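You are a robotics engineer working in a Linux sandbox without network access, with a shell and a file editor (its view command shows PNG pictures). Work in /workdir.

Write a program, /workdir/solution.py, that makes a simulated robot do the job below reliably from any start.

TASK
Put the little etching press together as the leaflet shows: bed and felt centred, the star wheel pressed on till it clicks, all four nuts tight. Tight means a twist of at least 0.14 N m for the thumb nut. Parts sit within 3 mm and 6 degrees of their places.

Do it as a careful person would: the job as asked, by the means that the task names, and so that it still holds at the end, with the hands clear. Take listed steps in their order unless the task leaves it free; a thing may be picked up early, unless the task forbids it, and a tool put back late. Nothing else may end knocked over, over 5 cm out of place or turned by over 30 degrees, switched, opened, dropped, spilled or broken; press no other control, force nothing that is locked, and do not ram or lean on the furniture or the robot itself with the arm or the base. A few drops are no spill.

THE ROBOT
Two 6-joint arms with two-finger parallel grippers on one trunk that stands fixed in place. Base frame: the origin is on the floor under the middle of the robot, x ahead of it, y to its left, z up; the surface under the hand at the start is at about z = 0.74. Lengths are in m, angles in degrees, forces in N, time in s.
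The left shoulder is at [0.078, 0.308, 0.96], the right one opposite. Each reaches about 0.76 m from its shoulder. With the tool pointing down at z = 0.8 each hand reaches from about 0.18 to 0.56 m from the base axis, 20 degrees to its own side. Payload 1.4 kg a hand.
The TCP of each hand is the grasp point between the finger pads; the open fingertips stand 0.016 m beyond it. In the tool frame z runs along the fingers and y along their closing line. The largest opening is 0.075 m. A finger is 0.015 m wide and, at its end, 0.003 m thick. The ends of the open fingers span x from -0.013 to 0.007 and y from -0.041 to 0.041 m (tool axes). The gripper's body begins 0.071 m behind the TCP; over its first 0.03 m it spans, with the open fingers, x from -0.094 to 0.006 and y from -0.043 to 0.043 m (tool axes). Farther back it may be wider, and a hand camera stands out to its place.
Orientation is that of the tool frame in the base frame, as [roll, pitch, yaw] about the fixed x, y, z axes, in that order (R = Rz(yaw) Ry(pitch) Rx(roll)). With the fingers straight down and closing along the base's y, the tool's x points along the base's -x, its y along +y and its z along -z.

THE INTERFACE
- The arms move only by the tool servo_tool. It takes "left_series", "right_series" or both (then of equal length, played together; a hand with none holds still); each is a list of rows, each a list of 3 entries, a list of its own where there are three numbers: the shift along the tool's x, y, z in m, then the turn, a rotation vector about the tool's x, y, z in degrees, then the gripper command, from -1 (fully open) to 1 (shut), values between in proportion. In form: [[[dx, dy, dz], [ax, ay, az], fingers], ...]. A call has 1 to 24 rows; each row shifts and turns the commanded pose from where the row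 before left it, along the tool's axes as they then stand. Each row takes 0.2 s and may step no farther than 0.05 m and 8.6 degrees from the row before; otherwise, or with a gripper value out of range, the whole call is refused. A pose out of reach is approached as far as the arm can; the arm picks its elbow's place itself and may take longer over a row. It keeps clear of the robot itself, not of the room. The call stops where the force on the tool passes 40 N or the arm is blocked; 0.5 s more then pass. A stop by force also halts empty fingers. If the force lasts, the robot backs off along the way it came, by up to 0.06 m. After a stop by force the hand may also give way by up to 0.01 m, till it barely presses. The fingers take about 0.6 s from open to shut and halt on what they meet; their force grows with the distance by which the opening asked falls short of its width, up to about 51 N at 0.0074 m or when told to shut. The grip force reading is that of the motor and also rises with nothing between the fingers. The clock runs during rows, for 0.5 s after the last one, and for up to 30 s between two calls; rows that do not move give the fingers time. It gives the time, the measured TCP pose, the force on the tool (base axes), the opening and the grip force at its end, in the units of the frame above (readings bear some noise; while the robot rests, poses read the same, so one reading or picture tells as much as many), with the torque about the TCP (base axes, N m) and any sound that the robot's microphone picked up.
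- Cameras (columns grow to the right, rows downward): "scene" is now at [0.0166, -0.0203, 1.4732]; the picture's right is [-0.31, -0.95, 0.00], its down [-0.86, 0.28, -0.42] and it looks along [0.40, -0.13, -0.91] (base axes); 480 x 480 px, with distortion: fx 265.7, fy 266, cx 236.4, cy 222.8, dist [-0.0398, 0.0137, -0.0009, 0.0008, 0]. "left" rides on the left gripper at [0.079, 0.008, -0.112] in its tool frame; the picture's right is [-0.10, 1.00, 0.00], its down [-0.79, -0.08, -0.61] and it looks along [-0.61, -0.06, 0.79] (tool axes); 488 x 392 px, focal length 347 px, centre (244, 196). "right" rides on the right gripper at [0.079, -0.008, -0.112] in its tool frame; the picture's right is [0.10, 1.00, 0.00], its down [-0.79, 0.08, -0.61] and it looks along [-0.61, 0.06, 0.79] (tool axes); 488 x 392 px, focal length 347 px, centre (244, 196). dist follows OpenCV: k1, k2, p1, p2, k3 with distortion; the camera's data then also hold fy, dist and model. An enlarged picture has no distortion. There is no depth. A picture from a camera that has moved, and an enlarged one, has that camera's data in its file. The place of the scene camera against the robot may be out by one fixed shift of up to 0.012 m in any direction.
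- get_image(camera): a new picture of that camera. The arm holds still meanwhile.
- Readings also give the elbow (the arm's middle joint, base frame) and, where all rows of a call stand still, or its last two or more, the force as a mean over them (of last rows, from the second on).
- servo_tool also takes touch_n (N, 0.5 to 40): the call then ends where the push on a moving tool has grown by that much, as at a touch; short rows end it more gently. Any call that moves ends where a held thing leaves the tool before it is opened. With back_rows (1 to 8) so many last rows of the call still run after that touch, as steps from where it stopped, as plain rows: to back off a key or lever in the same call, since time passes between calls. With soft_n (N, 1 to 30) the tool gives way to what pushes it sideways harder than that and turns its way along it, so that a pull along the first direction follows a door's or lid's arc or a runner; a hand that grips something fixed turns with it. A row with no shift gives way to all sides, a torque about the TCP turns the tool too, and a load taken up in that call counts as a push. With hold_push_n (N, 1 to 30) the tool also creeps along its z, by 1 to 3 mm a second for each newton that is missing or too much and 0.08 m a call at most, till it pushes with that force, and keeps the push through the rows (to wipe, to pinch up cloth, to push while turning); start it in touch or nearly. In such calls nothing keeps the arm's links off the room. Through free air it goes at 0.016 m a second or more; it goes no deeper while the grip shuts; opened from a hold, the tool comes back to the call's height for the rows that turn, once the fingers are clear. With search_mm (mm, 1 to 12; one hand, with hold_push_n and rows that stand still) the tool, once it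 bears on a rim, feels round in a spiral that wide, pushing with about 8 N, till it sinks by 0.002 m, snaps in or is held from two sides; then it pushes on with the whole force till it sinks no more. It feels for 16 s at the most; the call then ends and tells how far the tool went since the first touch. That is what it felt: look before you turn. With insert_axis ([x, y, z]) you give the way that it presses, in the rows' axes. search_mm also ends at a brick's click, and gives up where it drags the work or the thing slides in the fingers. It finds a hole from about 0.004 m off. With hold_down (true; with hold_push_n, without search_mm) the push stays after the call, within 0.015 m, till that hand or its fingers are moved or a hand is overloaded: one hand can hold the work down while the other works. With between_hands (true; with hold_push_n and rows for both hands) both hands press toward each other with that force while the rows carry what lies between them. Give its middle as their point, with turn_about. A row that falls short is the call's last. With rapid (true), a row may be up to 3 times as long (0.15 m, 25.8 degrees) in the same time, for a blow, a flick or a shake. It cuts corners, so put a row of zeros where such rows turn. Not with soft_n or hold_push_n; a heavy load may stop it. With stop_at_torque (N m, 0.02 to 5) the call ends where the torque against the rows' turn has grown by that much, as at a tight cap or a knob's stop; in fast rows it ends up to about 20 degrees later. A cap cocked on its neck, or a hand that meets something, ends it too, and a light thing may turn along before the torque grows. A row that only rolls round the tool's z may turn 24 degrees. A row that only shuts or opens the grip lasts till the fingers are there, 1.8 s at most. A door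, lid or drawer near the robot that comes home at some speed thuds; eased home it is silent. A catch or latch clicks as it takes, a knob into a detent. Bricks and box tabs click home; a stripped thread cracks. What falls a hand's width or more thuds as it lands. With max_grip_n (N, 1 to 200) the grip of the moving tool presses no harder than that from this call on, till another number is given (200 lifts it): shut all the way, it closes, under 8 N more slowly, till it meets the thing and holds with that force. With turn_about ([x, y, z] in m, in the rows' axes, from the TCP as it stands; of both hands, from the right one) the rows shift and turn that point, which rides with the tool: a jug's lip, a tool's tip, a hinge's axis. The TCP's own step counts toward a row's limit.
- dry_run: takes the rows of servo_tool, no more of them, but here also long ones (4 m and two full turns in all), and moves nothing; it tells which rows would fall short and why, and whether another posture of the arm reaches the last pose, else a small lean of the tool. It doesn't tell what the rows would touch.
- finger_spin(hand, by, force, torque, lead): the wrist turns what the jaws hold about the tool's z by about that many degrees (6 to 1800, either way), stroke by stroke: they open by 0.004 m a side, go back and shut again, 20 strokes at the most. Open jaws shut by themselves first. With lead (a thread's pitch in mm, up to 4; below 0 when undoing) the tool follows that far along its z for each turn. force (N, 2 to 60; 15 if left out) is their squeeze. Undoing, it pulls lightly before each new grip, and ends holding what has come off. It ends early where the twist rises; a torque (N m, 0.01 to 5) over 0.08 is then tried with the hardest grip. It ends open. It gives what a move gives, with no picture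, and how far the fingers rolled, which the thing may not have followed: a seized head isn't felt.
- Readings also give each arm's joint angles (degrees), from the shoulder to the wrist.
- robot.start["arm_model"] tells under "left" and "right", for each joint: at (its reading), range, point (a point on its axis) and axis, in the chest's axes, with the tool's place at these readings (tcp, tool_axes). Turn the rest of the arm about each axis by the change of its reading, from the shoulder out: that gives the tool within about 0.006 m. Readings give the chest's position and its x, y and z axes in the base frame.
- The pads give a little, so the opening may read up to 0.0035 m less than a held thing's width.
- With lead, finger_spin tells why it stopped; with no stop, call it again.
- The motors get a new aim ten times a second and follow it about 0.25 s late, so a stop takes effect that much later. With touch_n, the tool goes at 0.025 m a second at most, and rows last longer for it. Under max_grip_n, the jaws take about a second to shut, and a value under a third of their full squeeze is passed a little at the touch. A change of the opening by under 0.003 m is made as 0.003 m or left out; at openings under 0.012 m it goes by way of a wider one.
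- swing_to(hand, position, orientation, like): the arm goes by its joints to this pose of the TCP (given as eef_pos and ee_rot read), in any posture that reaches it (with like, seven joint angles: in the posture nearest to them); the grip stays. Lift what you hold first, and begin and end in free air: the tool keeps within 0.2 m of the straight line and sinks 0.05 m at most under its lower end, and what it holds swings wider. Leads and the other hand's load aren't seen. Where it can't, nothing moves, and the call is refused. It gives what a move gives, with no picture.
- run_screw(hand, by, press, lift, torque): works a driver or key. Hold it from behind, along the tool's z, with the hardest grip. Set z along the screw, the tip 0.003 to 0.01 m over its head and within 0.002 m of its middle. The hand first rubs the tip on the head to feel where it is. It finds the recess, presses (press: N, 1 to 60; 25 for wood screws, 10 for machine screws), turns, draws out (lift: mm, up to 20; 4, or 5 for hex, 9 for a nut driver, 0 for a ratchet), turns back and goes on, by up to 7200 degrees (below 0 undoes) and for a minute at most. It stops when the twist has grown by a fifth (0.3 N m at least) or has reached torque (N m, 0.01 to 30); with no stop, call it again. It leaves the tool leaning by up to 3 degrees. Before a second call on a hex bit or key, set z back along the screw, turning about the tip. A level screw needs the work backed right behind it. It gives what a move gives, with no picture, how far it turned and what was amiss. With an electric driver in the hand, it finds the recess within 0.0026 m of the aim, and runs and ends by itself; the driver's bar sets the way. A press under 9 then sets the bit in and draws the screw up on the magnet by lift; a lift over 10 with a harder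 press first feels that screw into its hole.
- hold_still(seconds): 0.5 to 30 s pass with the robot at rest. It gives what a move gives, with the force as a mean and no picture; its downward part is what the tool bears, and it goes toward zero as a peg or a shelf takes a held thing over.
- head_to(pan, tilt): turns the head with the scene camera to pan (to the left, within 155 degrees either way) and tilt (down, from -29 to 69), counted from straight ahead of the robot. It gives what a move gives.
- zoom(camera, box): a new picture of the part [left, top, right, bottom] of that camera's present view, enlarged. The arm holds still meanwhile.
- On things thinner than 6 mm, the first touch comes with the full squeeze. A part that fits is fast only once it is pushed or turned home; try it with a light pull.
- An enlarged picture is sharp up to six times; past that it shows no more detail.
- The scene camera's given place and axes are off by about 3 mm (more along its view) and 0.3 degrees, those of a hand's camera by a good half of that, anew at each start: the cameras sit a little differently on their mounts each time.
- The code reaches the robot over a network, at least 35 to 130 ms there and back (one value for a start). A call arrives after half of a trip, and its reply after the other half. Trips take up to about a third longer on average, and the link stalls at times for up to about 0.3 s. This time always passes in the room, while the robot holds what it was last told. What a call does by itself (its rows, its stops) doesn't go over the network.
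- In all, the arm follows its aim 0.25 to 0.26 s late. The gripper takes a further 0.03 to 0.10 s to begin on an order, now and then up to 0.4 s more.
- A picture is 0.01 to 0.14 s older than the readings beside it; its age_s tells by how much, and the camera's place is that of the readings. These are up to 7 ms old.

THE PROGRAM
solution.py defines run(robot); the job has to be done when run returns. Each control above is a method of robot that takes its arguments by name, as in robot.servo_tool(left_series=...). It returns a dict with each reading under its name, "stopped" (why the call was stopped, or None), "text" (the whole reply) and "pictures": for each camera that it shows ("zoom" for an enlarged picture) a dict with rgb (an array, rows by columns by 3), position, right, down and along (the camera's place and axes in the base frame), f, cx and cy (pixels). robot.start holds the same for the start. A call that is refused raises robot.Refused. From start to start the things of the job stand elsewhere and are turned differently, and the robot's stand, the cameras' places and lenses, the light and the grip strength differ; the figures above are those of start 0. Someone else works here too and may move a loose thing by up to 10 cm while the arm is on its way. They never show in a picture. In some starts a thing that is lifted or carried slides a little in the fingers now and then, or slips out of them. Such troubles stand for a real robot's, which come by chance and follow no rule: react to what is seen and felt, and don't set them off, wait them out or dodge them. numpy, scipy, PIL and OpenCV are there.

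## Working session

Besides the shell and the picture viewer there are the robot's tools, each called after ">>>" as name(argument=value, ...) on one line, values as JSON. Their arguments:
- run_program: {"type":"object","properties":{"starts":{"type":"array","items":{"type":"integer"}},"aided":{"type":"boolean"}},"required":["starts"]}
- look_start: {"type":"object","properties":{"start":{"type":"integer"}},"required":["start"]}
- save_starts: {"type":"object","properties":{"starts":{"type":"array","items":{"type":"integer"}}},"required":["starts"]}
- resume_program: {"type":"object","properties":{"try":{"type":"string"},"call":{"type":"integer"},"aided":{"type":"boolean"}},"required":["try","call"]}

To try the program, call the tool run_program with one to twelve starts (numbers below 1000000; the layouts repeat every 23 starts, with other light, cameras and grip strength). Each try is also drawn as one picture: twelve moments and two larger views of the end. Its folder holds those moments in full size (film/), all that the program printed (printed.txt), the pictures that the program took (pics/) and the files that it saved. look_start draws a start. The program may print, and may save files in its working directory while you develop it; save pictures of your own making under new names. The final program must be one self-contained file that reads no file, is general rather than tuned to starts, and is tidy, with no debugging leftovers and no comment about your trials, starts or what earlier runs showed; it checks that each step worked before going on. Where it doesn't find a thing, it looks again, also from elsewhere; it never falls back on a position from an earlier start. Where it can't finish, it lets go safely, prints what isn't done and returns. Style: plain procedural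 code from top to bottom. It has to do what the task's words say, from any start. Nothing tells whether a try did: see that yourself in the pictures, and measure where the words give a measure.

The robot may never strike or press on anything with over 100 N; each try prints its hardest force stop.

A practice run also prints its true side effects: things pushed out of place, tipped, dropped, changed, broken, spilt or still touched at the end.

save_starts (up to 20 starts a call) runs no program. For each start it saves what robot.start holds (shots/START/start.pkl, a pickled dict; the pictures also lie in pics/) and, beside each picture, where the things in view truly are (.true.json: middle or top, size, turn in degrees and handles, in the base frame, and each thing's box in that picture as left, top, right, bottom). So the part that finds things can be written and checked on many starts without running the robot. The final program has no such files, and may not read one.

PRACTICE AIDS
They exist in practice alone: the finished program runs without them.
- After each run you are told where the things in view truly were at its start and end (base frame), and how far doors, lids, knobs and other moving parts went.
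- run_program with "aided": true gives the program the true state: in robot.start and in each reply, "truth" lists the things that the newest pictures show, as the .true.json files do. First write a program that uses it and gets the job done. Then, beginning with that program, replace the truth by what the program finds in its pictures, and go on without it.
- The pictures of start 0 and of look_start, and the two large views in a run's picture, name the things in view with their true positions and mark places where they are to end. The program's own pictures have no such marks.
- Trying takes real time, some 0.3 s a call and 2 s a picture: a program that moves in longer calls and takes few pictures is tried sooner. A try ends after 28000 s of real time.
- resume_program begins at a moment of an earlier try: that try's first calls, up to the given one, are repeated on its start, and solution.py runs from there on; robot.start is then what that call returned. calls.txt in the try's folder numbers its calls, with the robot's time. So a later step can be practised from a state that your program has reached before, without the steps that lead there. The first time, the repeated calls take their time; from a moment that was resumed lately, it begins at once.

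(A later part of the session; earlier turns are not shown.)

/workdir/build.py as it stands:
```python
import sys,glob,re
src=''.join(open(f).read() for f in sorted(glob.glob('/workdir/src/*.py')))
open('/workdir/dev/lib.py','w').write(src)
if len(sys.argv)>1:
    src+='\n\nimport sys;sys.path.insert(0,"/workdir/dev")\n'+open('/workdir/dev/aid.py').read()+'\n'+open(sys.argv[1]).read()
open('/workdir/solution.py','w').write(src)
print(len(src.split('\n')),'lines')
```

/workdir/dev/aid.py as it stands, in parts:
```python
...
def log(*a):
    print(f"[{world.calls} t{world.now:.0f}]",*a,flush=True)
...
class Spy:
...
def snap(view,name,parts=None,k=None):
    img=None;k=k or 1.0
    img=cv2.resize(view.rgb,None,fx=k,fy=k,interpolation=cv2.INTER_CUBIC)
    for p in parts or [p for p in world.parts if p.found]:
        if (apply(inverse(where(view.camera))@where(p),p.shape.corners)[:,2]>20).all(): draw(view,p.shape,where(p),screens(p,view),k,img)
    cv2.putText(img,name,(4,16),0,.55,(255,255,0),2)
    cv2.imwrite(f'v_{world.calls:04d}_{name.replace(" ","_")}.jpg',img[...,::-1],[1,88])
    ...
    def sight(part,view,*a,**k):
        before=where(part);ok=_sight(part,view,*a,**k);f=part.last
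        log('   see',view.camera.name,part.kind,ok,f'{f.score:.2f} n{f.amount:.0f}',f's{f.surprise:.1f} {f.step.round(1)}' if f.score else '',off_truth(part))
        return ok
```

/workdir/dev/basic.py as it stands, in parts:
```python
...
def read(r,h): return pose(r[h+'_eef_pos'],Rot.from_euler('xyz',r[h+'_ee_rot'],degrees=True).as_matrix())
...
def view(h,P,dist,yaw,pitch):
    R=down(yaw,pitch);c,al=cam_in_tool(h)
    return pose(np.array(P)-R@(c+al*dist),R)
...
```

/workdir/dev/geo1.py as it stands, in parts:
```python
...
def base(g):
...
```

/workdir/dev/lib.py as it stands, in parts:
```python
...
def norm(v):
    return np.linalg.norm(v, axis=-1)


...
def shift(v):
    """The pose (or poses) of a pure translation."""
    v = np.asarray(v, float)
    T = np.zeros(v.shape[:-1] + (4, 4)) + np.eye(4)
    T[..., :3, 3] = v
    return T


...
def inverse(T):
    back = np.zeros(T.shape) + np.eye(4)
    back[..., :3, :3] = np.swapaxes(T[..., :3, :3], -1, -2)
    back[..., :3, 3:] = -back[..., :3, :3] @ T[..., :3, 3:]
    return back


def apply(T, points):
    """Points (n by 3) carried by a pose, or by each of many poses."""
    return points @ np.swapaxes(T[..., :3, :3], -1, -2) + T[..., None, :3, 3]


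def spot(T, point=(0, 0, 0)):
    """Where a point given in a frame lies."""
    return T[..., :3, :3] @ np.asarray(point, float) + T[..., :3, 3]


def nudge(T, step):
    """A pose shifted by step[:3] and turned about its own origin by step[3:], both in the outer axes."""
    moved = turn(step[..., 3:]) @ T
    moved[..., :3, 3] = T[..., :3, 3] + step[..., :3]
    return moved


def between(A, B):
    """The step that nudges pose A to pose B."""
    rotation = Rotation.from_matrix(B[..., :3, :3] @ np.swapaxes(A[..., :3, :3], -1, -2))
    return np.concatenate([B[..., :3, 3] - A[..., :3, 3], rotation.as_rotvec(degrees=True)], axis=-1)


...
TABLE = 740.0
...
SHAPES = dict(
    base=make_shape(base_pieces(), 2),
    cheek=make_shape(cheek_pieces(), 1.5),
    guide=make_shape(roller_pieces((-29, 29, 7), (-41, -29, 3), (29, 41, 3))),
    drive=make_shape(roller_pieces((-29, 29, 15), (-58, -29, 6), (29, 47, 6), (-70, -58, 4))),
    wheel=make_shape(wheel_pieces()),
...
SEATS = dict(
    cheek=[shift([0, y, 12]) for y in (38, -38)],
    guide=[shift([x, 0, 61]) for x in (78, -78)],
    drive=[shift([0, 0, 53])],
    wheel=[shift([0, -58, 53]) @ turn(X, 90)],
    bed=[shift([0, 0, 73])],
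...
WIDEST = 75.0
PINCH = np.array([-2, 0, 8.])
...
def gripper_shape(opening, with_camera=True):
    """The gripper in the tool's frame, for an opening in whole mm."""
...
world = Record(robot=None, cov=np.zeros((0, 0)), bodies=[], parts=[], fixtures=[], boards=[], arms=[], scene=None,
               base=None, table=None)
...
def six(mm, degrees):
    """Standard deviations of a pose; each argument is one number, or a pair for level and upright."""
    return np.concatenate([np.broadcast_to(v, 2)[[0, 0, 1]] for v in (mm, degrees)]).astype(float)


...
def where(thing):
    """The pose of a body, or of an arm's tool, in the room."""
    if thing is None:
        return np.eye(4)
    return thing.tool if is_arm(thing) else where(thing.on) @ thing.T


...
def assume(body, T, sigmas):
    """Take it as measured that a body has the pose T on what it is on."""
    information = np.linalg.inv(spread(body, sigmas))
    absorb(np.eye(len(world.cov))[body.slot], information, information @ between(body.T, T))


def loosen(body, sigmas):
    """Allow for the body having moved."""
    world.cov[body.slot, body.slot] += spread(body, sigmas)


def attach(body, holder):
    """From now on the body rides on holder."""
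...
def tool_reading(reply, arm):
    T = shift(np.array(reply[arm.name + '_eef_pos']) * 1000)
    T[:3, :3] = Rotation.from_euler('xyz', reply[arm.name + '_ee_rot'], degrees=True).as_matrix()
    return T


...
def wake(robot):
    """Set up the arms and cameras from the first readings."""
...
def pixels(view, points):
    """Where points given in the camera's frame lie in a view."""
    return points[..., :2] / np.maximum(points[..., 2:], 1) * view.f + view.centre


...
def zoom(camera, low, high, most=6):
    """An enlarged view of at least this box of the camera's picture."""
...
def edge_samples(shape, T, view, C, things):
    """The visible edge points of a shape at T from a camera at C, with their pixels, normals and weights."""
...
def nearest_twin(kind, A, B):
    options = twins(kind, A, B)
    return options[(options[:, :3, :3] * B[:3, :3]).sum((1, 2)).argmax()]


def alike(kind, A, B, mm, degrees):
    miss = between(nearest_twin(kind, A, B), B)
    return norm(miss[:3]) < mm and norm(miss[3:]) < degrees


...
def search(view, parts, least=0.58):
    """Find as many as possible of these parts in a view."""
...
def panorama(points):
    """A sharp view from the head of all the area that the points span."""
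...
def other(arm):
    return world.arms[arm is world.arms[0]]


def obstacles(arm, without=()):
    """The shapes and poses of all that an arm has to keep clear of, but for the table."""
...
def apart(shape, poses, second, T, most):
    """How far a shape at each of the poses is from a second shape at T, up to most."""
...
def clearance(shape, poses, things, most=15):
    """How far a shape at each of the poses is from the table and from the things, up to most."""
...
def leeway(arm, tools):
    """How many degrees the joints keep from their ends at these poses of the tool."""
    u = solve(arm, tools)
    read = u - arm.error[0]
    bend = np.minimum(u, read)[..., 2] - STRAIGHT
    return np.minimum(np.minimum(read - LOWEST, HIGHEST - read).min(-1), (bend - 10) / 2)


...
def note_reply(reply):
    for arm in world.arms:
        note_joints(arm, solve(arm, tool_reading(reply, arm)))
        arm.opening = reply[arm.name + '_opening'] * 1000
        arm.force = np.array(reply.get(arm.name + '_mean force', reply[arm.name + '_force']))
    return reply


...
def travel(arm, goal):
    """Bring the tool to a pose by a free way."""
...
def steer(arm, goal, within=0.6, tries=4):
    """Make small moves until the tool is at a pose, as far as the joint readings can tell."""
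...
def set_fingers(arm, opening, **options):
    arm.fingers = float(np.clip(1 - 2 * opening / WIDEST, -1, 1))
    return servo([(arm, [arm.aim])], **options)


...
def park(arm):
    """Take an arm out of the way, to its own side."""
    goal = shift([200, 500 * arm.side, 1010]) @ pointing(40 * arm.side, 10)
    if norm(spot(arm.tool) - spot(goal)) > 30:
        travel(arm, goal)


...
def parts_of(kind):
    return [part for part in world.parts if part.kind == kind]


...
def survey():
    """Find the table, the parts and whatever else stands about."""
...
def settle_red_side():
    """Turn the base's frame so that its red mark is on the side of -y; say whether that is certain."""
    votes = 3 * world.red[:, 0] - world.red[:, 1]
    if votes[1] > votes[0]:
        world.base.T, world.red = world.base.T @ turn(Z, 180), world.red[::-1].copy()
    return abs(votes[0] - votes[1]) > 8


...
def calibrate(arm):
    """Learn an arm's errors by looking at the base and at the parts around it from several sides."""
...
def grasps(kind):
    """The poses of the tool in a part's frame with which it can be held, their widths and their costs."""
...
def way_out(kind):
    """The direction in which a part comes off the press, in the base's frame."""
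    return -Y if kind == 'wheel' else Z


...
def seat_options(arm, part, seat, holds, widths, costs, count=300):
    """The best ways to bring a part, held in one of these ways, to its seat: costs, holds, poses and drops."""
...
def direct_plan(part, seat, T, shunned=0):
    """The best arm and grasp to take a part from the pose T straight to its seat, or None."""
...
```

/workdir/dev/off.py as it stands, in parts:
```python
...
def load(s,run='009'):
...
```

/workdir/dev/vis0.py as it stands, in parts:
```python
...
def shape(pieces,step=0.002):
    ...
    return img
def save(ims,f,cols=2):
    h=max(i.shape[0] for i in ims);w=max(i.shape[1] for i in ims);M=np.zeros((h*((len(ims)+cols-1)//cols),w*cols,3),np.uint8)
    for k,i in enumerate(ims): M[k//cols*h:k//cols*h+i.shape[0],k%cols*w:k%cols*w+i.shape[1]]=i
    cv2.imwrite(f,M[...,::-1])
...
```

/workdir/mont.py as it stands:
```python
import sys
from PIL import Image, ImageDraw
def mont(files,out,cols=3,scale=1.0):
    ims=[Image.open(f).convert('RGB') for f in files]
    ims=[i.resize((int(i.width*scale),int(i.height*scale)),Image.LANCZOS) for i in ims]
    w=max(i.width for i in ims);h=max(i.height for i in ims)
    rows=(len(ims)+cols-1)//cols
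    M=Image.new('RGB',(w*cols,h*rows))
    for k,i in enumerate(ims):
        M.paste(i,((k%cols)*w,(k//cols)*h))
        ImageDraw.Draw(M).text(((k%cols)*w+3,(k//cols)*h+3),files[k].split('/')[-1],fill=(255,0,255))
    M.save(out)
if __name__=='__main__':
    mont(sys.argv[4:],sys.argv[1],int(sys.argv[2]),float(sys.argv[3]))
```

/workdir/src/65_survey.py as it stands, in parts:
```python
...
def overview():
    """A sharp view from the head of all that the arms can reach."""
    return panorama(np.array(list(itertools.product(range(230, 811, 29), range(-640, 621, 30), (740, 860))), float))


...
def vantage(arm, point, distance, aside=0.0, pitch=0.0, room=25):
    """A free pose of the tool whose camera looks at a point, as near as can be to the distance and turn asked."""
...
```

```bash
cd /workdir; cat > src/75_skills.py <<'E'


# ---------------------------------------------------------------- taking and placing

SQUEEZE = dict(felt=6, nut=25)


def lifted(T, height):
    return shift(height * Z) @ T


def use(arm):
    """Get the other arm out of the way."""
    if not other(arm).load:
        park(other(arm))


def hover_above(arm, tool, opening):
    """The lowest pose over a pose of the tool that keeps well clear of everything."""
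    poses = shift(np.arange(20, 96, 5)[:, None] * Z) @ tool
    room = np.where(leeway(arm, poses) > 1, clearance(gripper_shape(round(opening)), poses, obstacles(arm), 12), -9)
    return poses[room.argmax()]


def opening_for(arm, part, tool, width):
    """How wide to open for a grasp, so as to be about as far from the part as from what is next to it."""
    openings = np.minimum(width + np.array([6, 8, 11, 14, 18]), WIDEST).round().astype(int)
    things = obstacles(arm)
    rooms = [min(apart(gripper_shape(w), tool[None], shape, T, 9)[0] for shape, T in things) for w in openings]
    return openings[np.argmax(rooms)]


def grip(arm, part, hold, width):
    """Take hold of a part, with the tool at the pose hold in its frame; False if the part is not as expected."""
    use(arm)
    planned = where(part)
    opening = opening_for(arm, part, planned @ hold, width)
    arm.fingers = 1 - 2 * opening / WIDEST
    travel(arm, hover_above(arm, planned @ hold, opening))
    loosen(part, six((2, 1), (1, 2)))
    if not look(arm.camera, [part]):
        part.found = False
        return False
    if not alike(part.kind, where(part), planned, 8, 7):
        return False
    hold = inverse(where(part)) @ nearest_twin(part.kind, where(part), planned) @ hold if part is not world.base else hold
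    if leeway(arm, where(part) @ hold) < 0:
        return False
    over = max(10.0, apply(where(part), part.shape.corners)[:, 2].max() - spot(where(part) @ hold, 16 * Z)[2] + 5)
    over = min(over, spot(arm.tool)[2] - spot(where(part) @ hold)[2])
    slide(arm, lifted(where(part) @ hold, over))
    look(arm.camera, [part])
    steer(arm, lifted(where(part) @ hold, over - 1), 1.2)
    blocked = slide(arm, where(part) @ hold, 4, touch_n=4)
    if blocked and spot(arm.tool)[2] - spot(where(part) @ hold)[2] > 3:
        slide(arm, lifted(arm.tool, over))
        return False
    if not blocked:
        steer(arm, where(part) @ hold, 1.2, 2)
    set_fingers(arm, 0, max_grip_n=SQUEEZE.get(part.kind, 200))
    if not -7 < arm.opening - width < 3:
        set_fingers(arm, opening)
        slide(arm, lifted(arm.tool, over))
        loosen(part, six((5, 1), (3, 10)))
        return False
    attach(part, arm)
    arm.load, arm.width = part, width
    loosen(part, np.array([0.6, 2, 0.6, 3, 1, 3]))
    assume(part, nudge(part.T, np.r_[0, -(part.T @ hold @ np.r_[PINCH, 1])[1], 0, 0, 0, 0]), np.array([99, 0.8, 99, 99, 99, 99]))
    return True


def let_go(arm, onto, spare=8):
    """Open the fingers a little; the part stays on the base or (None) in the room."""
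    part, arm.load = arm.load, None
    attach(part, onto)
    loosen(part, six(1.5, 2))
    set_fingers(arm, min(arm.width + spare, WIDEST))


def seat_miss(part, seat):
    """The step from where a part is to its seat, in the base's axes."""
    return between(nearest_twin(part.kind, inverse(where(world.base)) @ where(part), seat), seat)


def over_seat(arm, seat, height):
    """The pose of the tool that holds its load so far out from a seat."""
    return where(world.base) @ shift(height * way_out(arm.load.kind)) @ seat @ inverse(arm.load.T)


def measure(arm, cameras):
    """Look at the load and the press; say whether the load was seen."""
    part, seen = arm.load, False
    points = np.r_[apply(where(part), part.shape.corners), apply(where(world.base), world.base.shape.corners)]
    for camera in cameras:
        seen |= part in look(camera, [world.base, part], points)
    return seen


def line_up(arm, seat, height, within=0.8):
    """Bring the load to a height over its seat, by sight."""
    for _ in range(3):
        steer(arm, over_seat(arm, seat, height), within)
        measure(arm, [arm.camera, world.scene])
        if norm(between(arm.tool, over_seat(arm, seat, height))[:2]) < within:
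            return
    steer(arm, over_seat(arm, seat, height), within)
E
cat > dev/x_nut.py <<'E'
_look=look
def look(camera,parts,*a,**k):
    r=_look(camera,parts,*a,**k);snap(world.view,camera.name+' '+parts[-1].kind,parts);return r
_slide=slide
def slide(arm,goal,*a,**k):
    r=_slide(arm,goal,*a,**k);log('   slide',arm.name,'miss',between(arm.tool,goal).round(1),'F',arm.force);return r
def save():
    r,world.robot,v,world.view=world.robot,None,getattr(world,'view',None),None
    pickle.dump(pack(world.__dict__),open(f'ck_{world.calls:04d}.pkl','wb'));world.robot,world.view=r,v;log('checkpoint')
def run(robot):
    if not restore(robot):
        wake(Spy(robot));survey();arm=world.arms[1];calibrate(arm);log(settle_red_side(),world.red);save()
    arm=world.arms[1]
    nut=min(parts_of('nut'),key=lambda p:where(p)[1,3])
    B=where(world.base);seat=min(SEATS['nut'],key=lambda S:norm(spot(B@S)-[60,-300,900]));seat=lifted(seat,13)
    c=direct_plan(nut,seat,where(nut),np.where(np.abs(grasps('nut').poses[:,2,2])>.999,0,np.inf)+np.where(np.arange(1)==0,0,0));g=grasps('nut');log(c.arm.name,c.cost,g.poses[c.hold])
    ok=grip(c.arm,nut,g.poses[c.hold],g.widths[c.hold]);log('grip',ok,arm.opening,world.reply['right_grasp_force'])
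    slide(arm,lifted(arm.tool,30));look(arm.camera,[nut]);log(inverse(nut.T))
    c=seat_options(arm,nut,seat,inverse(nut.T)[None],np.array([23.2]),np.zeros(1))[0]
    travel(arm,over_seat(arm,c.seat,15));line_up(arm,c.seat,12,2);line_up(arm,c.seat,3);save()
    st=slide(arm,over_seat(arm,c.seat,-8),2,touch_n=3);log(st,seat_miss(nut,c.seat));measure(arm,[arm.camera,world.scene]);log(seat_miss(nut,c.seat))
    let_go(arm,world.base);look(arm.camera,[nut]);log(seat_miss(nut,c.seat));save()
    for by in (360,720):
        r=world.robot.finger_spin(hand='right',by=by,force=15,lead=1.0);note_reply(r);arm.aim=tool_reading(r,arm);log(r['text'][-420:])
        loosen(nut,six((1,4),(2,20)));look(arm.camera,[world.base,nut],apply(where(nut),nut.shape.corners*3));log(seat_miss(nut,c.seat))
E
python3 - <<'E'
s=open('/workdir/dev/x_nut.py').read()
i=s.index('def run');head=s[:i];open('/workdir/dev/x_nut.py','w').write(s[i:])
head=head[:head.index('def save')]
a=open('/workdir/dev/aid.py').read()
a+=''.join('    '+l+'\n' for l in head.splitlines())
a+='''
class Pk(pickle.Pickler):
    def persistent_id(s,o):
        if o is Record: return 'R'
        if isinstance(o,Spy): return 'robot'
        if o is getattr(world,'view',0): return 'none'
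        for k,v in SHAPES.items():
            if o is v: return k
    def reducer_override(s,o):
        if isinstance(o,Record): return (Record,(),o.__dict__)
        return NotImplemented
class Up(pickle.Unpickler):
    def persistent_load(s,k): return Record if k=='R' else None if k in('robot','none') else SHAPES[k]
def save(name=''):
    with open(f'ck_{world.calls:04d}.pkl','wb') as f: Pk(f).dump(world.__dict__)
    log('checkpoint',name)
def restore(robot):
    if not os.path.exists('/workdir/dev/resume.txt') or robot.start['time']==0: return False
    t,n=open('/workdir/dev/resume.txt').read().split()
    world.__dict__.update(Up(open(f'/workdir/runs/{t}/ck_{int(n):04d}.pkl','rb')).load());world.robot=Spy(robot);world.calls0=world.calls
    log('restored',robot.start['time']);return True
'''
open('/workdir/dev/aid.py','w').write(a)
E
python3 build.py dev/x_nut.py
```

```text
1764 lines
```

>>> run_program(starts=[0], aided=true)

```text
start 0: the program crashed; ended at 56 s after 28 calls; force stops 0; side effects: none; picture: runs/014_start0/film.png
truly, at the start (base frame, m): press base middle [0.382, -0.159, 0.817], turned -4.0 degrees; side cheek middle [0.555, 0.17, 0.805], turned -90.0 degrees; pressure block middle [0.381, 0.218, 0.763], turned 144.0 degrees; bridge bar middle [0.475, 0.17, 0.762], turned -90.0 degrees; guide roller middle [0.4, 0.08, 0.756], turned -90.0 degrees; side cheek middle [0.555, 0.06, 0.805], turned -90.0 degrees; pressure block middle [0.295, 0.095, 0.763], turned -94.0 degrees; bridge bar middle [0.475, 0.06, 0.762], turned -90.0 degrees; guide roller middle [0.4, 0.028, 0.756], turned -90.0 degrees; long drive roller middle [0.38, -0.327, 0.764], turned -93.0 degrees; black top roller middle [0.389, -0.389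, 0.764], turned -93.0 degrees; press bed middle [0.56, -0.415, 0.762], turned -93.0 degrees; press felt middle [0.476, -0.441, 0.759], turned -93.0 degrees; star wheel middle [0.321, -0.507, 0.765], turned 99.0 degrees; thumb nut middle [0.297, 0.223, 0.756], turned 25.0 degrees; thumb nut middle [0.295, 0.171, 0.756], turned -135.0 degrees
truly, at the end (base frame, m): press base middle [0.382, -0.159, 0.817], turned -4.0 degrees; side cheek middle [0.555, 0.17, 0.805], turned -90.0 degrees; pressure block middle [0.381, 0.218, 0.763], turned 144.0 degrees; bridge bar middle [0.475, 0.17, 0.762], turned -90.0 degrees; guide roller middle [0.4, 0.08, 0.756], turned -90.0 degrees; side cheek middle [0.555, 0.06, 0.805], turned -90.0 degrees; pressure block middle [0.295, 0.095, 0.763], turned -94.0 degrees; bridge bar middle [0.475, 0.06, 0.762], turned -90.0 degrees; guide roller middle [0.4, 0.028, 0.756], turned -90.0 degrees; press bed middle [0.56, -0.415, 0.762], turned -93.0 degrees; press felt middle [0.476, -0.441, 0.759], turned -93.0 degrees; star wheel middle [0.321, -0.507, 0.765], turned 99.0 degrees; thumb nut middle [0.297, 0.223, 0.756], turned 25.0 degrees; thumb nut middle [0.295, 0.171, 0.756], turned -135.0 degrees; thumb nut middle [0.477, 0.244, 0.749], turned -13.0 degrees; thumb nut middle [0.341, -0.049, 0.747], turned -176.0 degrees
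[17 t6]    see scene board True 0.80 n411 s0.8 [ 1.9  0.4  3.2  1.  -1.2  0.5] 
[17 t6]    see scene board True 0.73 n410 s2.5 [ 6.2  1.8 -9.8 -0.3 -0.4 -0.3] 
[19 t34]    see right base True 0.75 n876 s1.5 [ 8.7  9.2  6.6  1.  -2.6 -0.4] [-2.9 -2.7  0.5]
[19 t34]    see right drive True 0.64 n132 s3.2 [ 2.1 -0.5 -4.   0.3  0.3 -0.1] [-4.7 -1.3 -0.1]
[19 t34]    see right top True 0.74 n112 s5.0 [ 6.4 -3.9 -9.4  1.1 -2.4  0.1] [-2.5 -4.7 -2.9]
[19 t34]    see right block True 0.64 n82 s3.2 [-0.6 -0.8 -3.3 -0.4 -0.3 -0.6] [-5.8 -1.2 -0.1]
[21 t39]    see right base True 0.77 n999 s2.2 [ 1.3 -1.3  1.7  0.4 -0.6 -0.1] [-4.9 -2.4  0.9]
[23 t45]    see right base True 0.70 n908 s2.5 [-2.2  1.9  1.5  0.1  0.3 -0.1] [-2.8 -2.5  0.9]
[23 t45]    see right guide True 0.70 n78 s2.0 [ 1.6  0.  -1.9 -0.1  0.2 -0.3] [-6.2 -1.2 -0.1]
[23 t45]    see right drive True 0.73 n108 s1.4 [ 0.9  0.1 -1.   0.1 -0.1  0.2] [-5.8 -2.  -0.2]
[23 t45] True [[35.16 35.16]
 [ 0.    0.  ]]
[23 t45] checkpoint 
[23 t45] right 2.456880509812751 [[-0.97  0.26  0.   -0.58]
 [ 0.26  0.97 -0.    0.16]
 [-0.    0.   -1.   15.  ]
 [ 0.    0.    0.    1.  ]]
[26 t54]    see right nut False 0.13 n213 s2.8 [ 3.1 -5.4  3.   0.8  0.7  0.6] [  96.4 -221.9   -9. ]
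[26 t54] grip False 41.0 0.1
[27 t56]    slide right miss [ 1.1  0.9  5.2  0.2 -0.2  0. ] F [ 0.4  0.5 -2.3]
[28 t56]    see right nut False 0.12 n218 s2.3 [-1.1  5.6  1.4  1.1 -0.7 -1.7] [  96.4 -221.9   -9. ]
[28 t56] [[   0.93    0.36   -0.   -345.81]
 [  -0.36    0.93   -0.    189.87]
 [   0.      0.      1.   -747.09]
 [   0.      0.      0.      1.  ]]
Traceback (most recent call last):
  File "solution.py", line 1757, in run
    c=seat_options(arm,nut,seat,inverse(nut.T)[None],np.array([23.2]),np.zeros(1))[0]
      ~~~~~~~~~~~~~~~~~~~~~~~~~~~~~~~~~~~~~~~~~~~~~~~~~~~~~~~~~~~~~~~~~~~~~~~~~~~~^^^
IndexError: list index out of range
```

```bash
cd /workdir/runs/014_start0; ls; python3 ../../mont.py /tmp/a.png 3 1 v_*.jpg
```

```text
calls.txt
ck_0023.pkl
film
film.png
pics
printed.txt
solution.py
v_0026_right_nut.jpg
v_0028_right_nut.jpg
```

View /tmp/a.png

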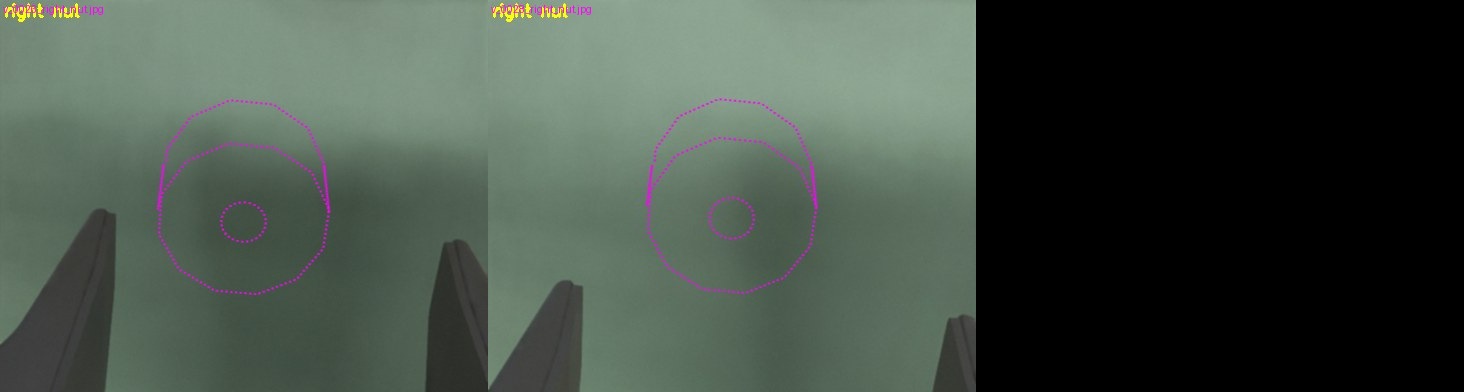

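```bash
cd /workdir; cat >> src/65_survey.py <<'E'


def missing():
    return [part for part in world.parts if not part.found]


def review(view):
    """Check that the loose parts in a view are where they are thought to be, and search it for the lost ones."""
    for part in world.parts:
        if part.found and part.on is None:
            whole = edge_samples(part.shape, where(part), view, where(view.camera), []).weights.sum()
            if whole > 30 and not sight(part, view) and part.last.amount > 0.6 * whole and in_view(part, view):
                part.found = False
    search(view, world.parts)


def in_view(part, view):
    uv = pixels(view, apply(inverse(where(view.camera)) @ where(part), part.shape.corners))
    return ((uv > 0) & (uv < view.size)).all() and view.rgb[uv[:, 1].astype(int), uv[:, 0].astype(int)].max(1).all()


def find_missing():
    """Look for lost parts: from the head where they last were, then everywhere, then with the hands."""
    if not missing():
        return
    for arm in world.arms:
        park(arm)
    places = [spot(where(part)) for part in missing() if where(part)[2, 3] > 0]
    if places:
        around = np.array(list(itertools.product(range(-130, 131, 26), range(-130, 131, 26), [TABLE])), float)
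        review(panorama(np.concatenate([around + place * [1, 1, 0] for place in places])))
    if missing():
        review(overview())
    places += [spot(where(thing)) for thing in [world.base] + world.boards]
    for place, aside in itertools.product(places, (30, -30)):
        for arm in sorted(world.arms, key=lambda arm: -arm.side * place[1]):
            if missing() and not arm.load:
                try:
                    travel(arm, vantage(arm, np.r_[place[:2], TABLE], 300, aside, -10, 40))
                except Trouble:
                    continue
                review(zoom(arm.camera, np.zeros(2), arm.camera.size))
                park(arm)
E
python3 - <<'E'
s=open('/workdir/dev/x_nut.py').read()
a=s.index("    c=direct_plan");b=s.index("    slide(arm,lifted(arm.tool,30))")
s=s[:a]+"""    for _ in range(3):
        find_missing()
        c=direct_plan(nut,seat,where(nut),np.where(np.abs(grasps('nut').poses[:,2,2])>.999,0,np.inf));g=grasps('nut');log(c.arm.name,c.cost)
        ok=grip(c.arm,nut,g.poses[c.hold],g.widths[c.hold]);log('grip',ok,arm.opening,world.reply['right_grasp_force'])
        if ok: break
"""+s[b:]
open('/workdir/dev/x_nut.py','w').write(s)
E
echo "014_start0 23" > dev/resume.txt; python3 build.py dev/x_nut.py; tail -8 runs/014_start0/calls.txt | cut -c1-150
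```

```text
1810 lines
21 38.8 s zoom
22 44.7 s servo_tool
23 44.8 s zoom
24 52.3 s servo_tool
25 54.5 s servo_tool
26 54.6 s zoom
27 56.4 s servo_tool
28 56.5 s zoom
```

>>> resume_program(try="014_start0", call=23, aided=true)

```text
start 0: the program ran to its end; ended at 126 s after 55 calls; force stops 0; side effects: none; picture: runs/015_start0/film.png
truly, at the start (base frame, m): press base middle [0.382, -0.159, 0.817], turned -4.0 degrees; side cheek middle [0.555, 0.17, 0.805], turned -90.0 degrees; pressure block middle [0.381, 0.218, 0.763], turned 144.0 degrees; bridge bar middle [0.475, 0.17, 0.762], turned -90.0 degrees; guide roller middle [0.4, 0.08, 0.756], turned -90.0 degrees; side cheek middle [0.555, 0.06, 0.805], turned -90.0 degrees; pressure block middle [0.295, 0.095, 0.763], turned -94.0 degrees; bridge bar middle [0.475, 0.06, 0.762], turned -90.0 degrees; guide roller middle [0.4, 0.028, 0.756], turned -90.0 degrees; long drive roller middle [0.38, -0.327, 0.764], turned -93.0 degrees; black top roller middle [0.389, -0.389, 0.764], turned -93.0 degrees; press bed middle [0.56, -0.415, 0.762], turned -93.0 degrees; press felt middle [0.476, -0.441, 0.759], turned -93.0 degrees; star wheel middle [0.321, -0.507, 0.765], turned 99.0 degrees; thumb nut middle [0.297, 0.223, 0.756], turned 25.0 degrees; thumb nut middle [0.295, 0.171, 0.756], turned -135.0 degrees
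truly, at the end (base frame, m): press base middle [0.382, -0.159, 0.817], turned -4.0 degrees; side cheek middle [0.555, 0.17, 0.805], turned -90.0 degrees; pressure block middle [0.381, 0.218, 0.763], turned 144.0 degrees; bridge bar middle [0.475, 0.17, 0.762], turned -90.0 degrees; guide roller middle [0.4, 0.08, 0.756], turned -90.0 degrees; side cheek middle [0.555, 0.06, 0.805], turned -90.0 degrees; pressure block middle [0.295, 0.095, 0.763], turned -94.0 degrees; bridge bar middle [0.475, 0.06, 0.762], turned -90.0 degrees; guide roller middle [0.4, 0.028, 0.756], turned -90.0 degrees; long drive roller middle [0.38, -0.327, 0.764], turned -93.0 degrees; black top roller middle [0.389, -0.389, 0.764], turned -93.0 degrees; press bed middle [0.56, -0.415, 0.762], turned -93.0 degrees; press felt middle [0.476, -0.441, 0.759], turned -93.0 degrees; star wheel middle [0.321, -0.507, 0.765], turned 99.0 degrees; thumb nut middle [0.297, 0.223, 0.756], turned 25.0 degrees; thumb nut middle [0.295, 0.171, 0.756], turned -135.0 degrees
 1.1  3.3]
[68 t114]    see right nut True 0.73 n118 s1.0 [-0.2  0.4 -0.9  0.1  0.  -0. ] [  51.1 -363.1  151.7]
[69 t114]    see scene base True 0.71 n925 s1.3 [-0.6  0.3  1.1  0.  -0.1 -0. ] [-5.3  1.2  3.3]
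[69 t114]    see scene nut False 0.00 n0  [  51.1 -363.   151.7]
[69 t114] checkpoint 
[70 t118]    slide right miss [ 0.4  0.5 -2.1 -0.1  0.3  0.1] F [ 0.  -0.7  0.6]
[70 t118] None [ 0.23  0.5   5.86 -0.11  0.28  0.13]
[71 t118]    see right base True 0.72 n1081 s1.6 [-0.6 -0.1 -0.3 -0.   0.1  0. ] [-5.4  1.3  3.3]
[71 t118]    see right nut True 0.73 n114 s0.8 [-0.2  0.4 -0.8  0.  -0.  -0.1] [  51.5 -363.5  143. ]
[72 t118]    see scene base True 0.72 n899 s1.3 [-0.6  0.3  1.1  0.  -0.  -0. ] [-5.4  1.3  3.3]
[72 t118]    see scene nut False 0.00 n0  [  51.5 -363.4  143. ]
[72 t118] [-0.4  -0.05  5.86 -0.15  0.37  0.17]
[74 t120]    see right nut False 0.27 n213 s5.8 [ 1.2  7.6 -4.2  4.9  0.3 -1.4] [  51.5 -363.4  143. ]
[74 t120] [-0.4  -0.05  5.86 -0.15  0.37  0.17]
[74 t120] checkpoint 
[75 t123]   STOP finger_spin the jaws are shut, and hold nothing
[75 t123] ean force: [1.46, 1.43, -0.05]
right_torque: [-0.04, 0.01, -0.01]
right_opening: 0.0
right_grasp_force: 15.7
right_joint angles: [30.8, 7.6, 0.0, 112.2, 56.9, 96.2, -83.0]
right_elbow: [0.1068, -0.272, 1.2217]
chest position: [0.0001, 0.0001, 0.9598]
chest axes: [[1.0, 0.0, 0.0], [0.0, 1.0, 0.0], [0.0, 0.0, 1.0]]
head pan, tilt: [-17.9, 65.0]
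fingers rolled: 0.0
strokes: 0
stopped: the jaws are shut, and hold nothing
[76 t123]    see right base True 0.73 n661 s3.3 [ 0.7  0.8  0.9  0.  -0.2  0.1] [-5.5  1.3  3.4]
[76 t123]    see right nut False 0.38 n61 s4.0 [ 6.7  1.5  5.  -0.   1.3 -1.2] [  51.4 -363.5  143. ]
[76 t123] [-0.43  0.05  5.99 -0.16  0.34  0.18]
[77 t126]   STOP finger_spin the jaws are shut, and hold nothing
[77 t126] ean force: [1.62, 1.25, -0.51]
right_torque: [-0.02, 0.02, -0.04]
right_opening: 0.0
right_grasp_force: 15.8
right_joint angles: [30.8, 7.5, 0.0, 112.2, 56.8, 96.2, -83.0]
right_elbow: [0.1068, -0.272, 1.2217]
chest position: [0.0001, 0.0001, 0.9598]
chest axes: [[1.0, 0.0, 0.0], [0.0, 1.0, 0.0], [0.0, 0.0, 1.0]]
head pan, tilt: [-17.9, 65.0]
fingers rolled: 0.0
strokes: 0
stopped: the jaws are shut, and hold nothing
[78 t126]    see right base True 0.74 n661 s2.1 [-0.   0.   0.2 -0.1 -0.1  0. ] [-5.5  1.3  3.4]
[78 t126]    see right nut False 0.37 n71 s3.8 [ 6.5 -0.5 -1.5 -0.1  7.1  4.4] [  51.4 -363.6  143. ]
[78 t126] [-0.47  0.08  6.03 -0.17  0.33  0.19]
```

```bash
cd /workdir/runs/015_start0; cut -c1-130 printed.txt | head -75 | grep -v "see scene [^bn]"; ls v_* | tr '\n' ' '; python3 ../../mont.py /tmp/a.png 4 0.8 $(ls v_* | grep -v scene | tail -8)
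```

```text
[23 t45] restored 44.8
[23 t45] right 2.456880509812751
[26 t53]    see right nut False 0.14 n214 s3.0 [ 3.9 -5.3  3.9  1.1 -0.6  0.3] [  96.4 -221.9   -9. ]
[26 t53] grip False 41.0 0.1
[31 t64]    see scene base True 0.73 n1284 s3.0 [-1.7 -0.1  2.9 -0.   0.   0.1] [-4.2 -3.   1. ]
[31 t64]    see scene bridge True 0.83 n158 s0.8 [ 0.9 -0.  -1.4  0.1 -0.2 -0. ] [-3.8 -1.2 -4.2]
[31 t64]    see scene block True 0.80 n138 s1.8 [ 1.   0.6 -1.4 -0.   0.1  0.3] [-6.3 -1.4 -0.1]
[31 t64] right 2.451084988812203
[34 t77]    see right nut True 0.67 n220 s3.0 [ 3.8  2.3 -1.5  1.  -1.9 -4.2] [  40.5 -220.1   -9.2]
[35 t78]    slide right miss [ 1.4  0.1  0.1 -0.2 -0.  -0.6] F [0.8 0.3 1.7]
[36 t78]    see right nut True 0.63 n227 s3.1 [ 0.1  1.6 -1.8  0.1  0.2  0.4] [  40.7 -219.4   -9.5]
[37 t80]    slide right miss [-0.3  0.1  0.4  0.1  0.3  0.3] F [-1.6 -2.7  0.3]
[38 t81]    slide right miss [-0.5  0.1 -1.2  0.2  0.2  0.3] F [-1.1 -1.8  1.5]
[39 t82]    slide right miss [-1.3 -0.7  0.5  0.3  0.1  0.3] F [-1.2 -1.7  0.2]
[40 t83]    slide right miss [ 1.5  1.3  2.6  0.4 -0.3  0.3] F [ 2.   2.7 -1.3]
[41 t85] grip True 22.700000000000003 24.4
[42 t86]    slide right miss [-1.9 -1.6  2.  -0.2  0.3 -0. ] F [ 0.6  0.7 -1.9]
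[43 t86]    see right nut False 0.51 n158 s6.0 [ 4.   2.1 -6.3  2.9 -2.5  0.6] [  43.  -218.2   18.7]
[43 t86] [[-0.97 -0.25 -0.01 -3.37]
 [-0.25  0.97 -0.   -0.92]
 [ 0.01  0.   -1.   12.08]
 [ 0.    0.    0.    1.  ]]
[46 t98]    slide right miss [-0.5 -0.7  0.2  0.1  0.1 -0.2] F [-0.6  0.  -0.2]
[47 t98]    see right base True 0.75 n924 s1.5 [ 0.4 -0.8  2.6 -0.4  0.1  0.2] [-5.5 -2.3  2.4]
[47 t98]    see right nut True 0.70 n120 s2.5 [-2.9  3.9 -6.7  4.5  3.8  1.3] [  49.4 -363.2  152.7]
[48 t98]    see scene base True 0.71 n966 s3.2 [-2.3  0.8  3.5  0.3 -0.4 -0.1] [-5.9 -0.6  2.5]
[48 t98]    see scene nut False 0.00 n0  [  49.  -361.8  152.6]
[49 t100]    slide right miss [ 1.7 -1.4  2.2 -1.  -0.9 -1.2] F [ 1.3  0.7 -1.3]
[50 t101]    slide right miss [1.7 0.9 0.5 0.2 0.  0.2] F [-0.2  0.1 -1. ]
[51 t102]    slide right miss [-2.  -1.2 -1.7 -0.1  0.5  0.2] F [-2.4 -1.5 -1.8]
[52 t103]    slide right miss [-0.3  0.3  0.   0.1  0.2  0.3] F [0.1 0.2 0.9]
[53 t103]    see right base True 0.73 n1030 s2.2 [ 0.6 -1.4  1.7 -0.1 -0.  -0.1] [-5.4 -0.1  2.8]
[53 t103]    see right nut True 0.71 n122 s1.4 [-0.5  0.8 -1.6 -0.1 -0.3  0. ] [  51.5 -363.8  159.2]
[54 t103]    see scene base True 0.72 n947 s2.3 [-1.3  0.5  2.3  0.1 -0.2 -0. ] [-5.4  0.4  2.9]
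[54 t103]    see scene nut False 0.00 n0  [  51.4 -363.3  159.2]
[55 t105]    slide right miss [ 2.3  2.7 -1.2  0.4 -0.1  0.4] F [-0.4  0.5  0.7]
[56 t106]    slide right miss [ 0.7  0.7  0.2  0.2 -0.3  0. ] F [-3.  -1.  -1.4]
[57 t107]    slide right miss [-0.4 -0.6  0.5 -0.3 -0.2  0.1] F [1.6 2.3 1. ]
[58 t108]    slide right miss [ 0.  -0.7  1.5 -0.3 -0.2 -0.2] F [3.1 2.4 0.2]
[59 t108]    see right base True 0.72 n1049 s2.1 [ 0.8 -0.4  1.4 -0.  -0.1 -0. ] [-5.3  0.7  3.1]
[59 t108]    see right nut True 0.70 n118 s1.0 [-0.3  0.5 -1.   0.  -0.1  0.1] [  51.  -362.9  149.7]
[60 t108]    see scene base True 0.71 n915 s1.9 [-1.   0.4  1.9  0.  -0.1  0. ] [-5.3  0.9  3.1]
[60 t108]    see scene nut False 0.00 n0  [  51.  -362.7  149.7]
[61 t110]    slide right miss [-0.  -1.3  0.4 -0.5  0.1 -0.4] F [-0.1 -0.7 -0.4]
[62 t111]    slide right miss [-1.4 -0.5 -1.6 -0.1  0.3 -0.3] F [-2.4 -1.6 -0.7]
[63 t112]    slide right miss [-0.7 -0.  -0.   0.2  0.   0.1] F [-2.1 -1.6 -0.8]
[64 t112]    see right base True 0.73 n1069 s2.0 [-0.8  0.3  0.2 -0.   0.1  0.1] [-5.3  0.9  3.2]
[64 t112]    see right nut True 0.73 n118 s1.0 [-0.3  0.5 -1.1  0.1 -0.  -0. ] [  52.3 -363.9  151.5]
[65 t112]    see scene base True 0.72 n930 s1.8 [-0.9  0.4  1.7  0.  -0.1  0. ] [-5.3  1.1  3.2]
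[65 t112]    see scene nut False 0.00 n0  [  52.2 -363.7  151.5]
[66 t114]    slide right miss [ 1.   1.4  1.3  0.4 -0.2  0.3] F [2.4 1.6 0.2]
[67 t114]    slide right miss [ 0.4 -0.1  0.   0.3 -0.1  0.1] F [-0.3 -0.2 -2. ]
[68 t114]    see right base True 0.72 n1059 s1.8 [ 0.1  0.4  0.6 -0.  -0.   0.1] [-5.4  1.1  3.3]
[68 t114]    see right nut True 0.73 n118 s1.0 [-0.2  0.4 -0.9  0.1  0.  -0. ] [  51.1 -363.1  151.7]
[69 t114]    see scene base True 0.71 n925 s1.3 [-0.6  0.3  1.1  0.  -0.1 -0. ] [-5.3  1.2  3.3]
[69 t114]    see scene nut False 0.00 n0  [  51.1 -363.   151.7]
[69 t114] checkpoint 
[70 t118]    slide right miss [ 0.4  0.5 -2.1 -0.1  0.3  0.1] F [ 0.  -0.7  0.6]
[70 t118] None [ 0.23  0.5   5.86 -0.11  0.28  0.13]
[71 t118]    see right base True 0.72 n1081 s1.6 [-0.6 -0.1 -0.3 -0.   0.1  0. ] [-5.4  1.3  3.3]
[71 t118]    see right nut True 0.73 n114 s0.8 [-0.2  0.4 -0.8  0.  -0.  -0.1] [  51.5 -363.5  143. ]
[72 t118]    see scene base True 0.72 n899 s1.3 [-0.6  0.3  1.1  0.  -0.  -0. ] [-5.4  1.3  3.3]
[72 t118]    see scene nut False 0.00 n0  [  51.5 -363.4  143. ]
[72 t118] [-0.4  -0.05  5.86 -0.15  0.37  0.17]
[74 t120]    see right nut False 0.27 n213 s5.8 [ 1.2  7.6 -4.2  4.9  0.3 -1.4] [  51.5 -363.4  143. ]
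[74 t120] [-0.4  -0.05  5.86 -0.15  0.37  0.17]
[74 t120] checkpoint 
[75 t123]   STOP finger_spin the jaws are shut, and hold nothing
[75 t123] ean force: [1.46, 1.43, -0.05]
v_0026_right_nut.jpg v_0034_right_nut.jpg v_0036_right_nut.jpg v_0043_right_nut.jpg v_0047_right_nut.jpg v_0048_scene_nut.jpg v_0053_right_nut.jpg v_0054_scene_nut.jpg v_0059_right_nut.jpg v_0060_scene_nut.jpg v_0064_right_nut.jpg v_0065_scene_nut.jpg v_0068_right_nut.jpg v_0069_scene_nut.jpg v_0071_right_nut.jpg v_0072_scene_nut.jpg v_0074_right_nut.jpg v_0076_right_nut.jpg v_0078_right_nut.jpg 
```

View /tmp/a.png

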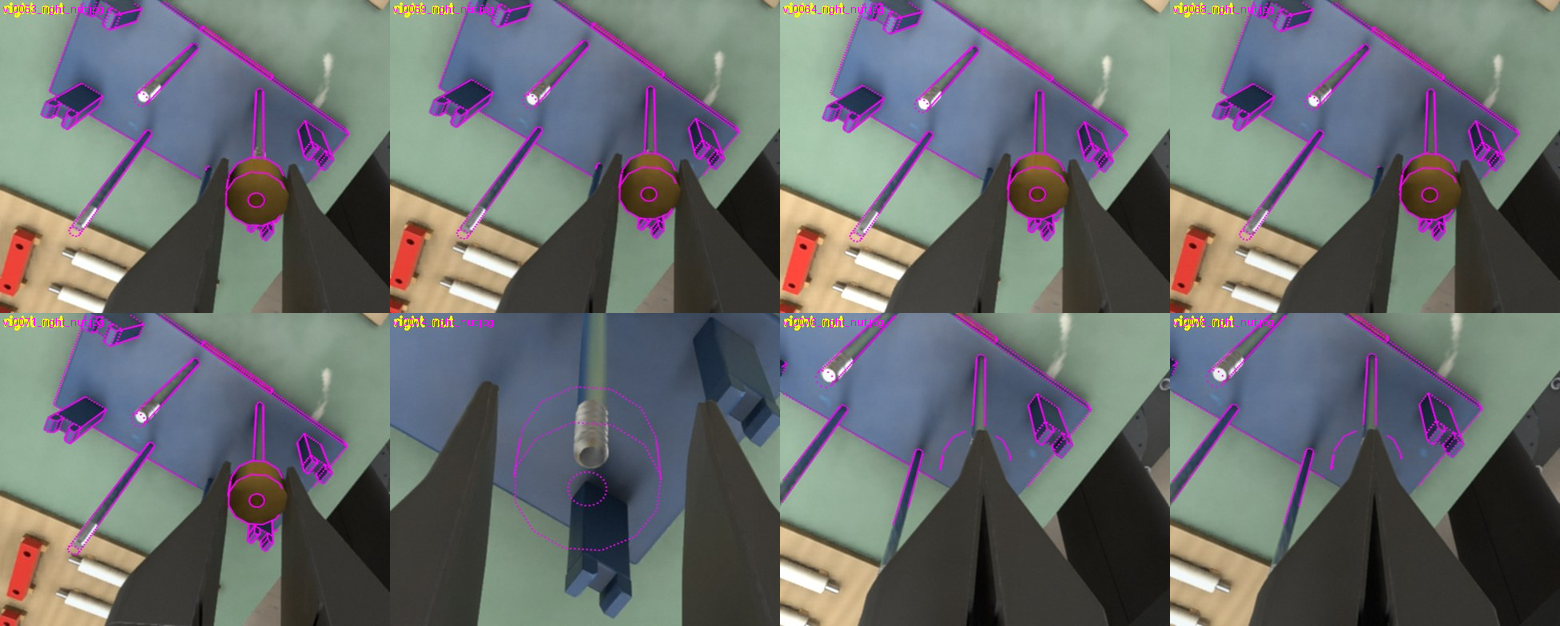

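```bash
cd /workdir; python3 - <<'E'
import json,glob
t=json.load(open(glob.glob('shots/0/pics/*scene*.true.json')[0]))
for x in (t if isinstance(t,list) else t['things']):
    if x['name'] in('press base','thumb nut'): print({k:v for k,v in x.items() if k!='box'})
E
ls runs/015_start0/pics | tail -5; ls runs/015_start0/film; cd runs/015_start0; python3 - <<'E'
import cv2,glob
fs=sorted(glob.glob('pics/*zoom*.png'))
a=cv2.imread(fs[-3]);b=cv2.imread(sorted(glob.glob('film/*'))[-1]);print(b.shape)
a=cv2.resize(a[40:260,130:370],None,fx=3,fy=3,interpolation=cv2.INTER_CUBIC);b=cv2.resize(b,(int(b.shape[1]*660/b.shape[0]),660))
cv2.imwrite('/tmp/a.png',cv2.hconcat([a,b]))
E
```

```text
{'name': 'press base', 'centre': [0.382, -0.159, 0.817], 'size': [0.21, 0.102, 0.155], 'yaw': -4.0, 'tilt': 0, 'foot_top_z': [0.74, 0.895]}
{'name': 'thumb nut', 'centre': [0.297, 0.223, 0.756], 'size': [0.024, 0.024, 0.014], 'yaw': 25.0, 'tilt': 0, 'foot_top_z': [0.749, 0.763]}
{'name': 'thumb nut', 'centre': [0.295, 0.171, 0.756], 'size': [0.024, 0.024, 0.014], 'yaw': -135.0, 'tilt': 0, 'foot_top_z': [0.749, 0.763]}
089_zoom.png
092_zoom.json
092_zoom.png
094_zoom.json
094_zoom.png
00_0s.png
01_6s.png
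02_39s.png
03_45s.png
04_59s.png
05_72s.png
06_82s.png
07_93s.png
08_103s.png
09_108s.png
10_123s.png
11_126s.png
(400, 640, 3)
```

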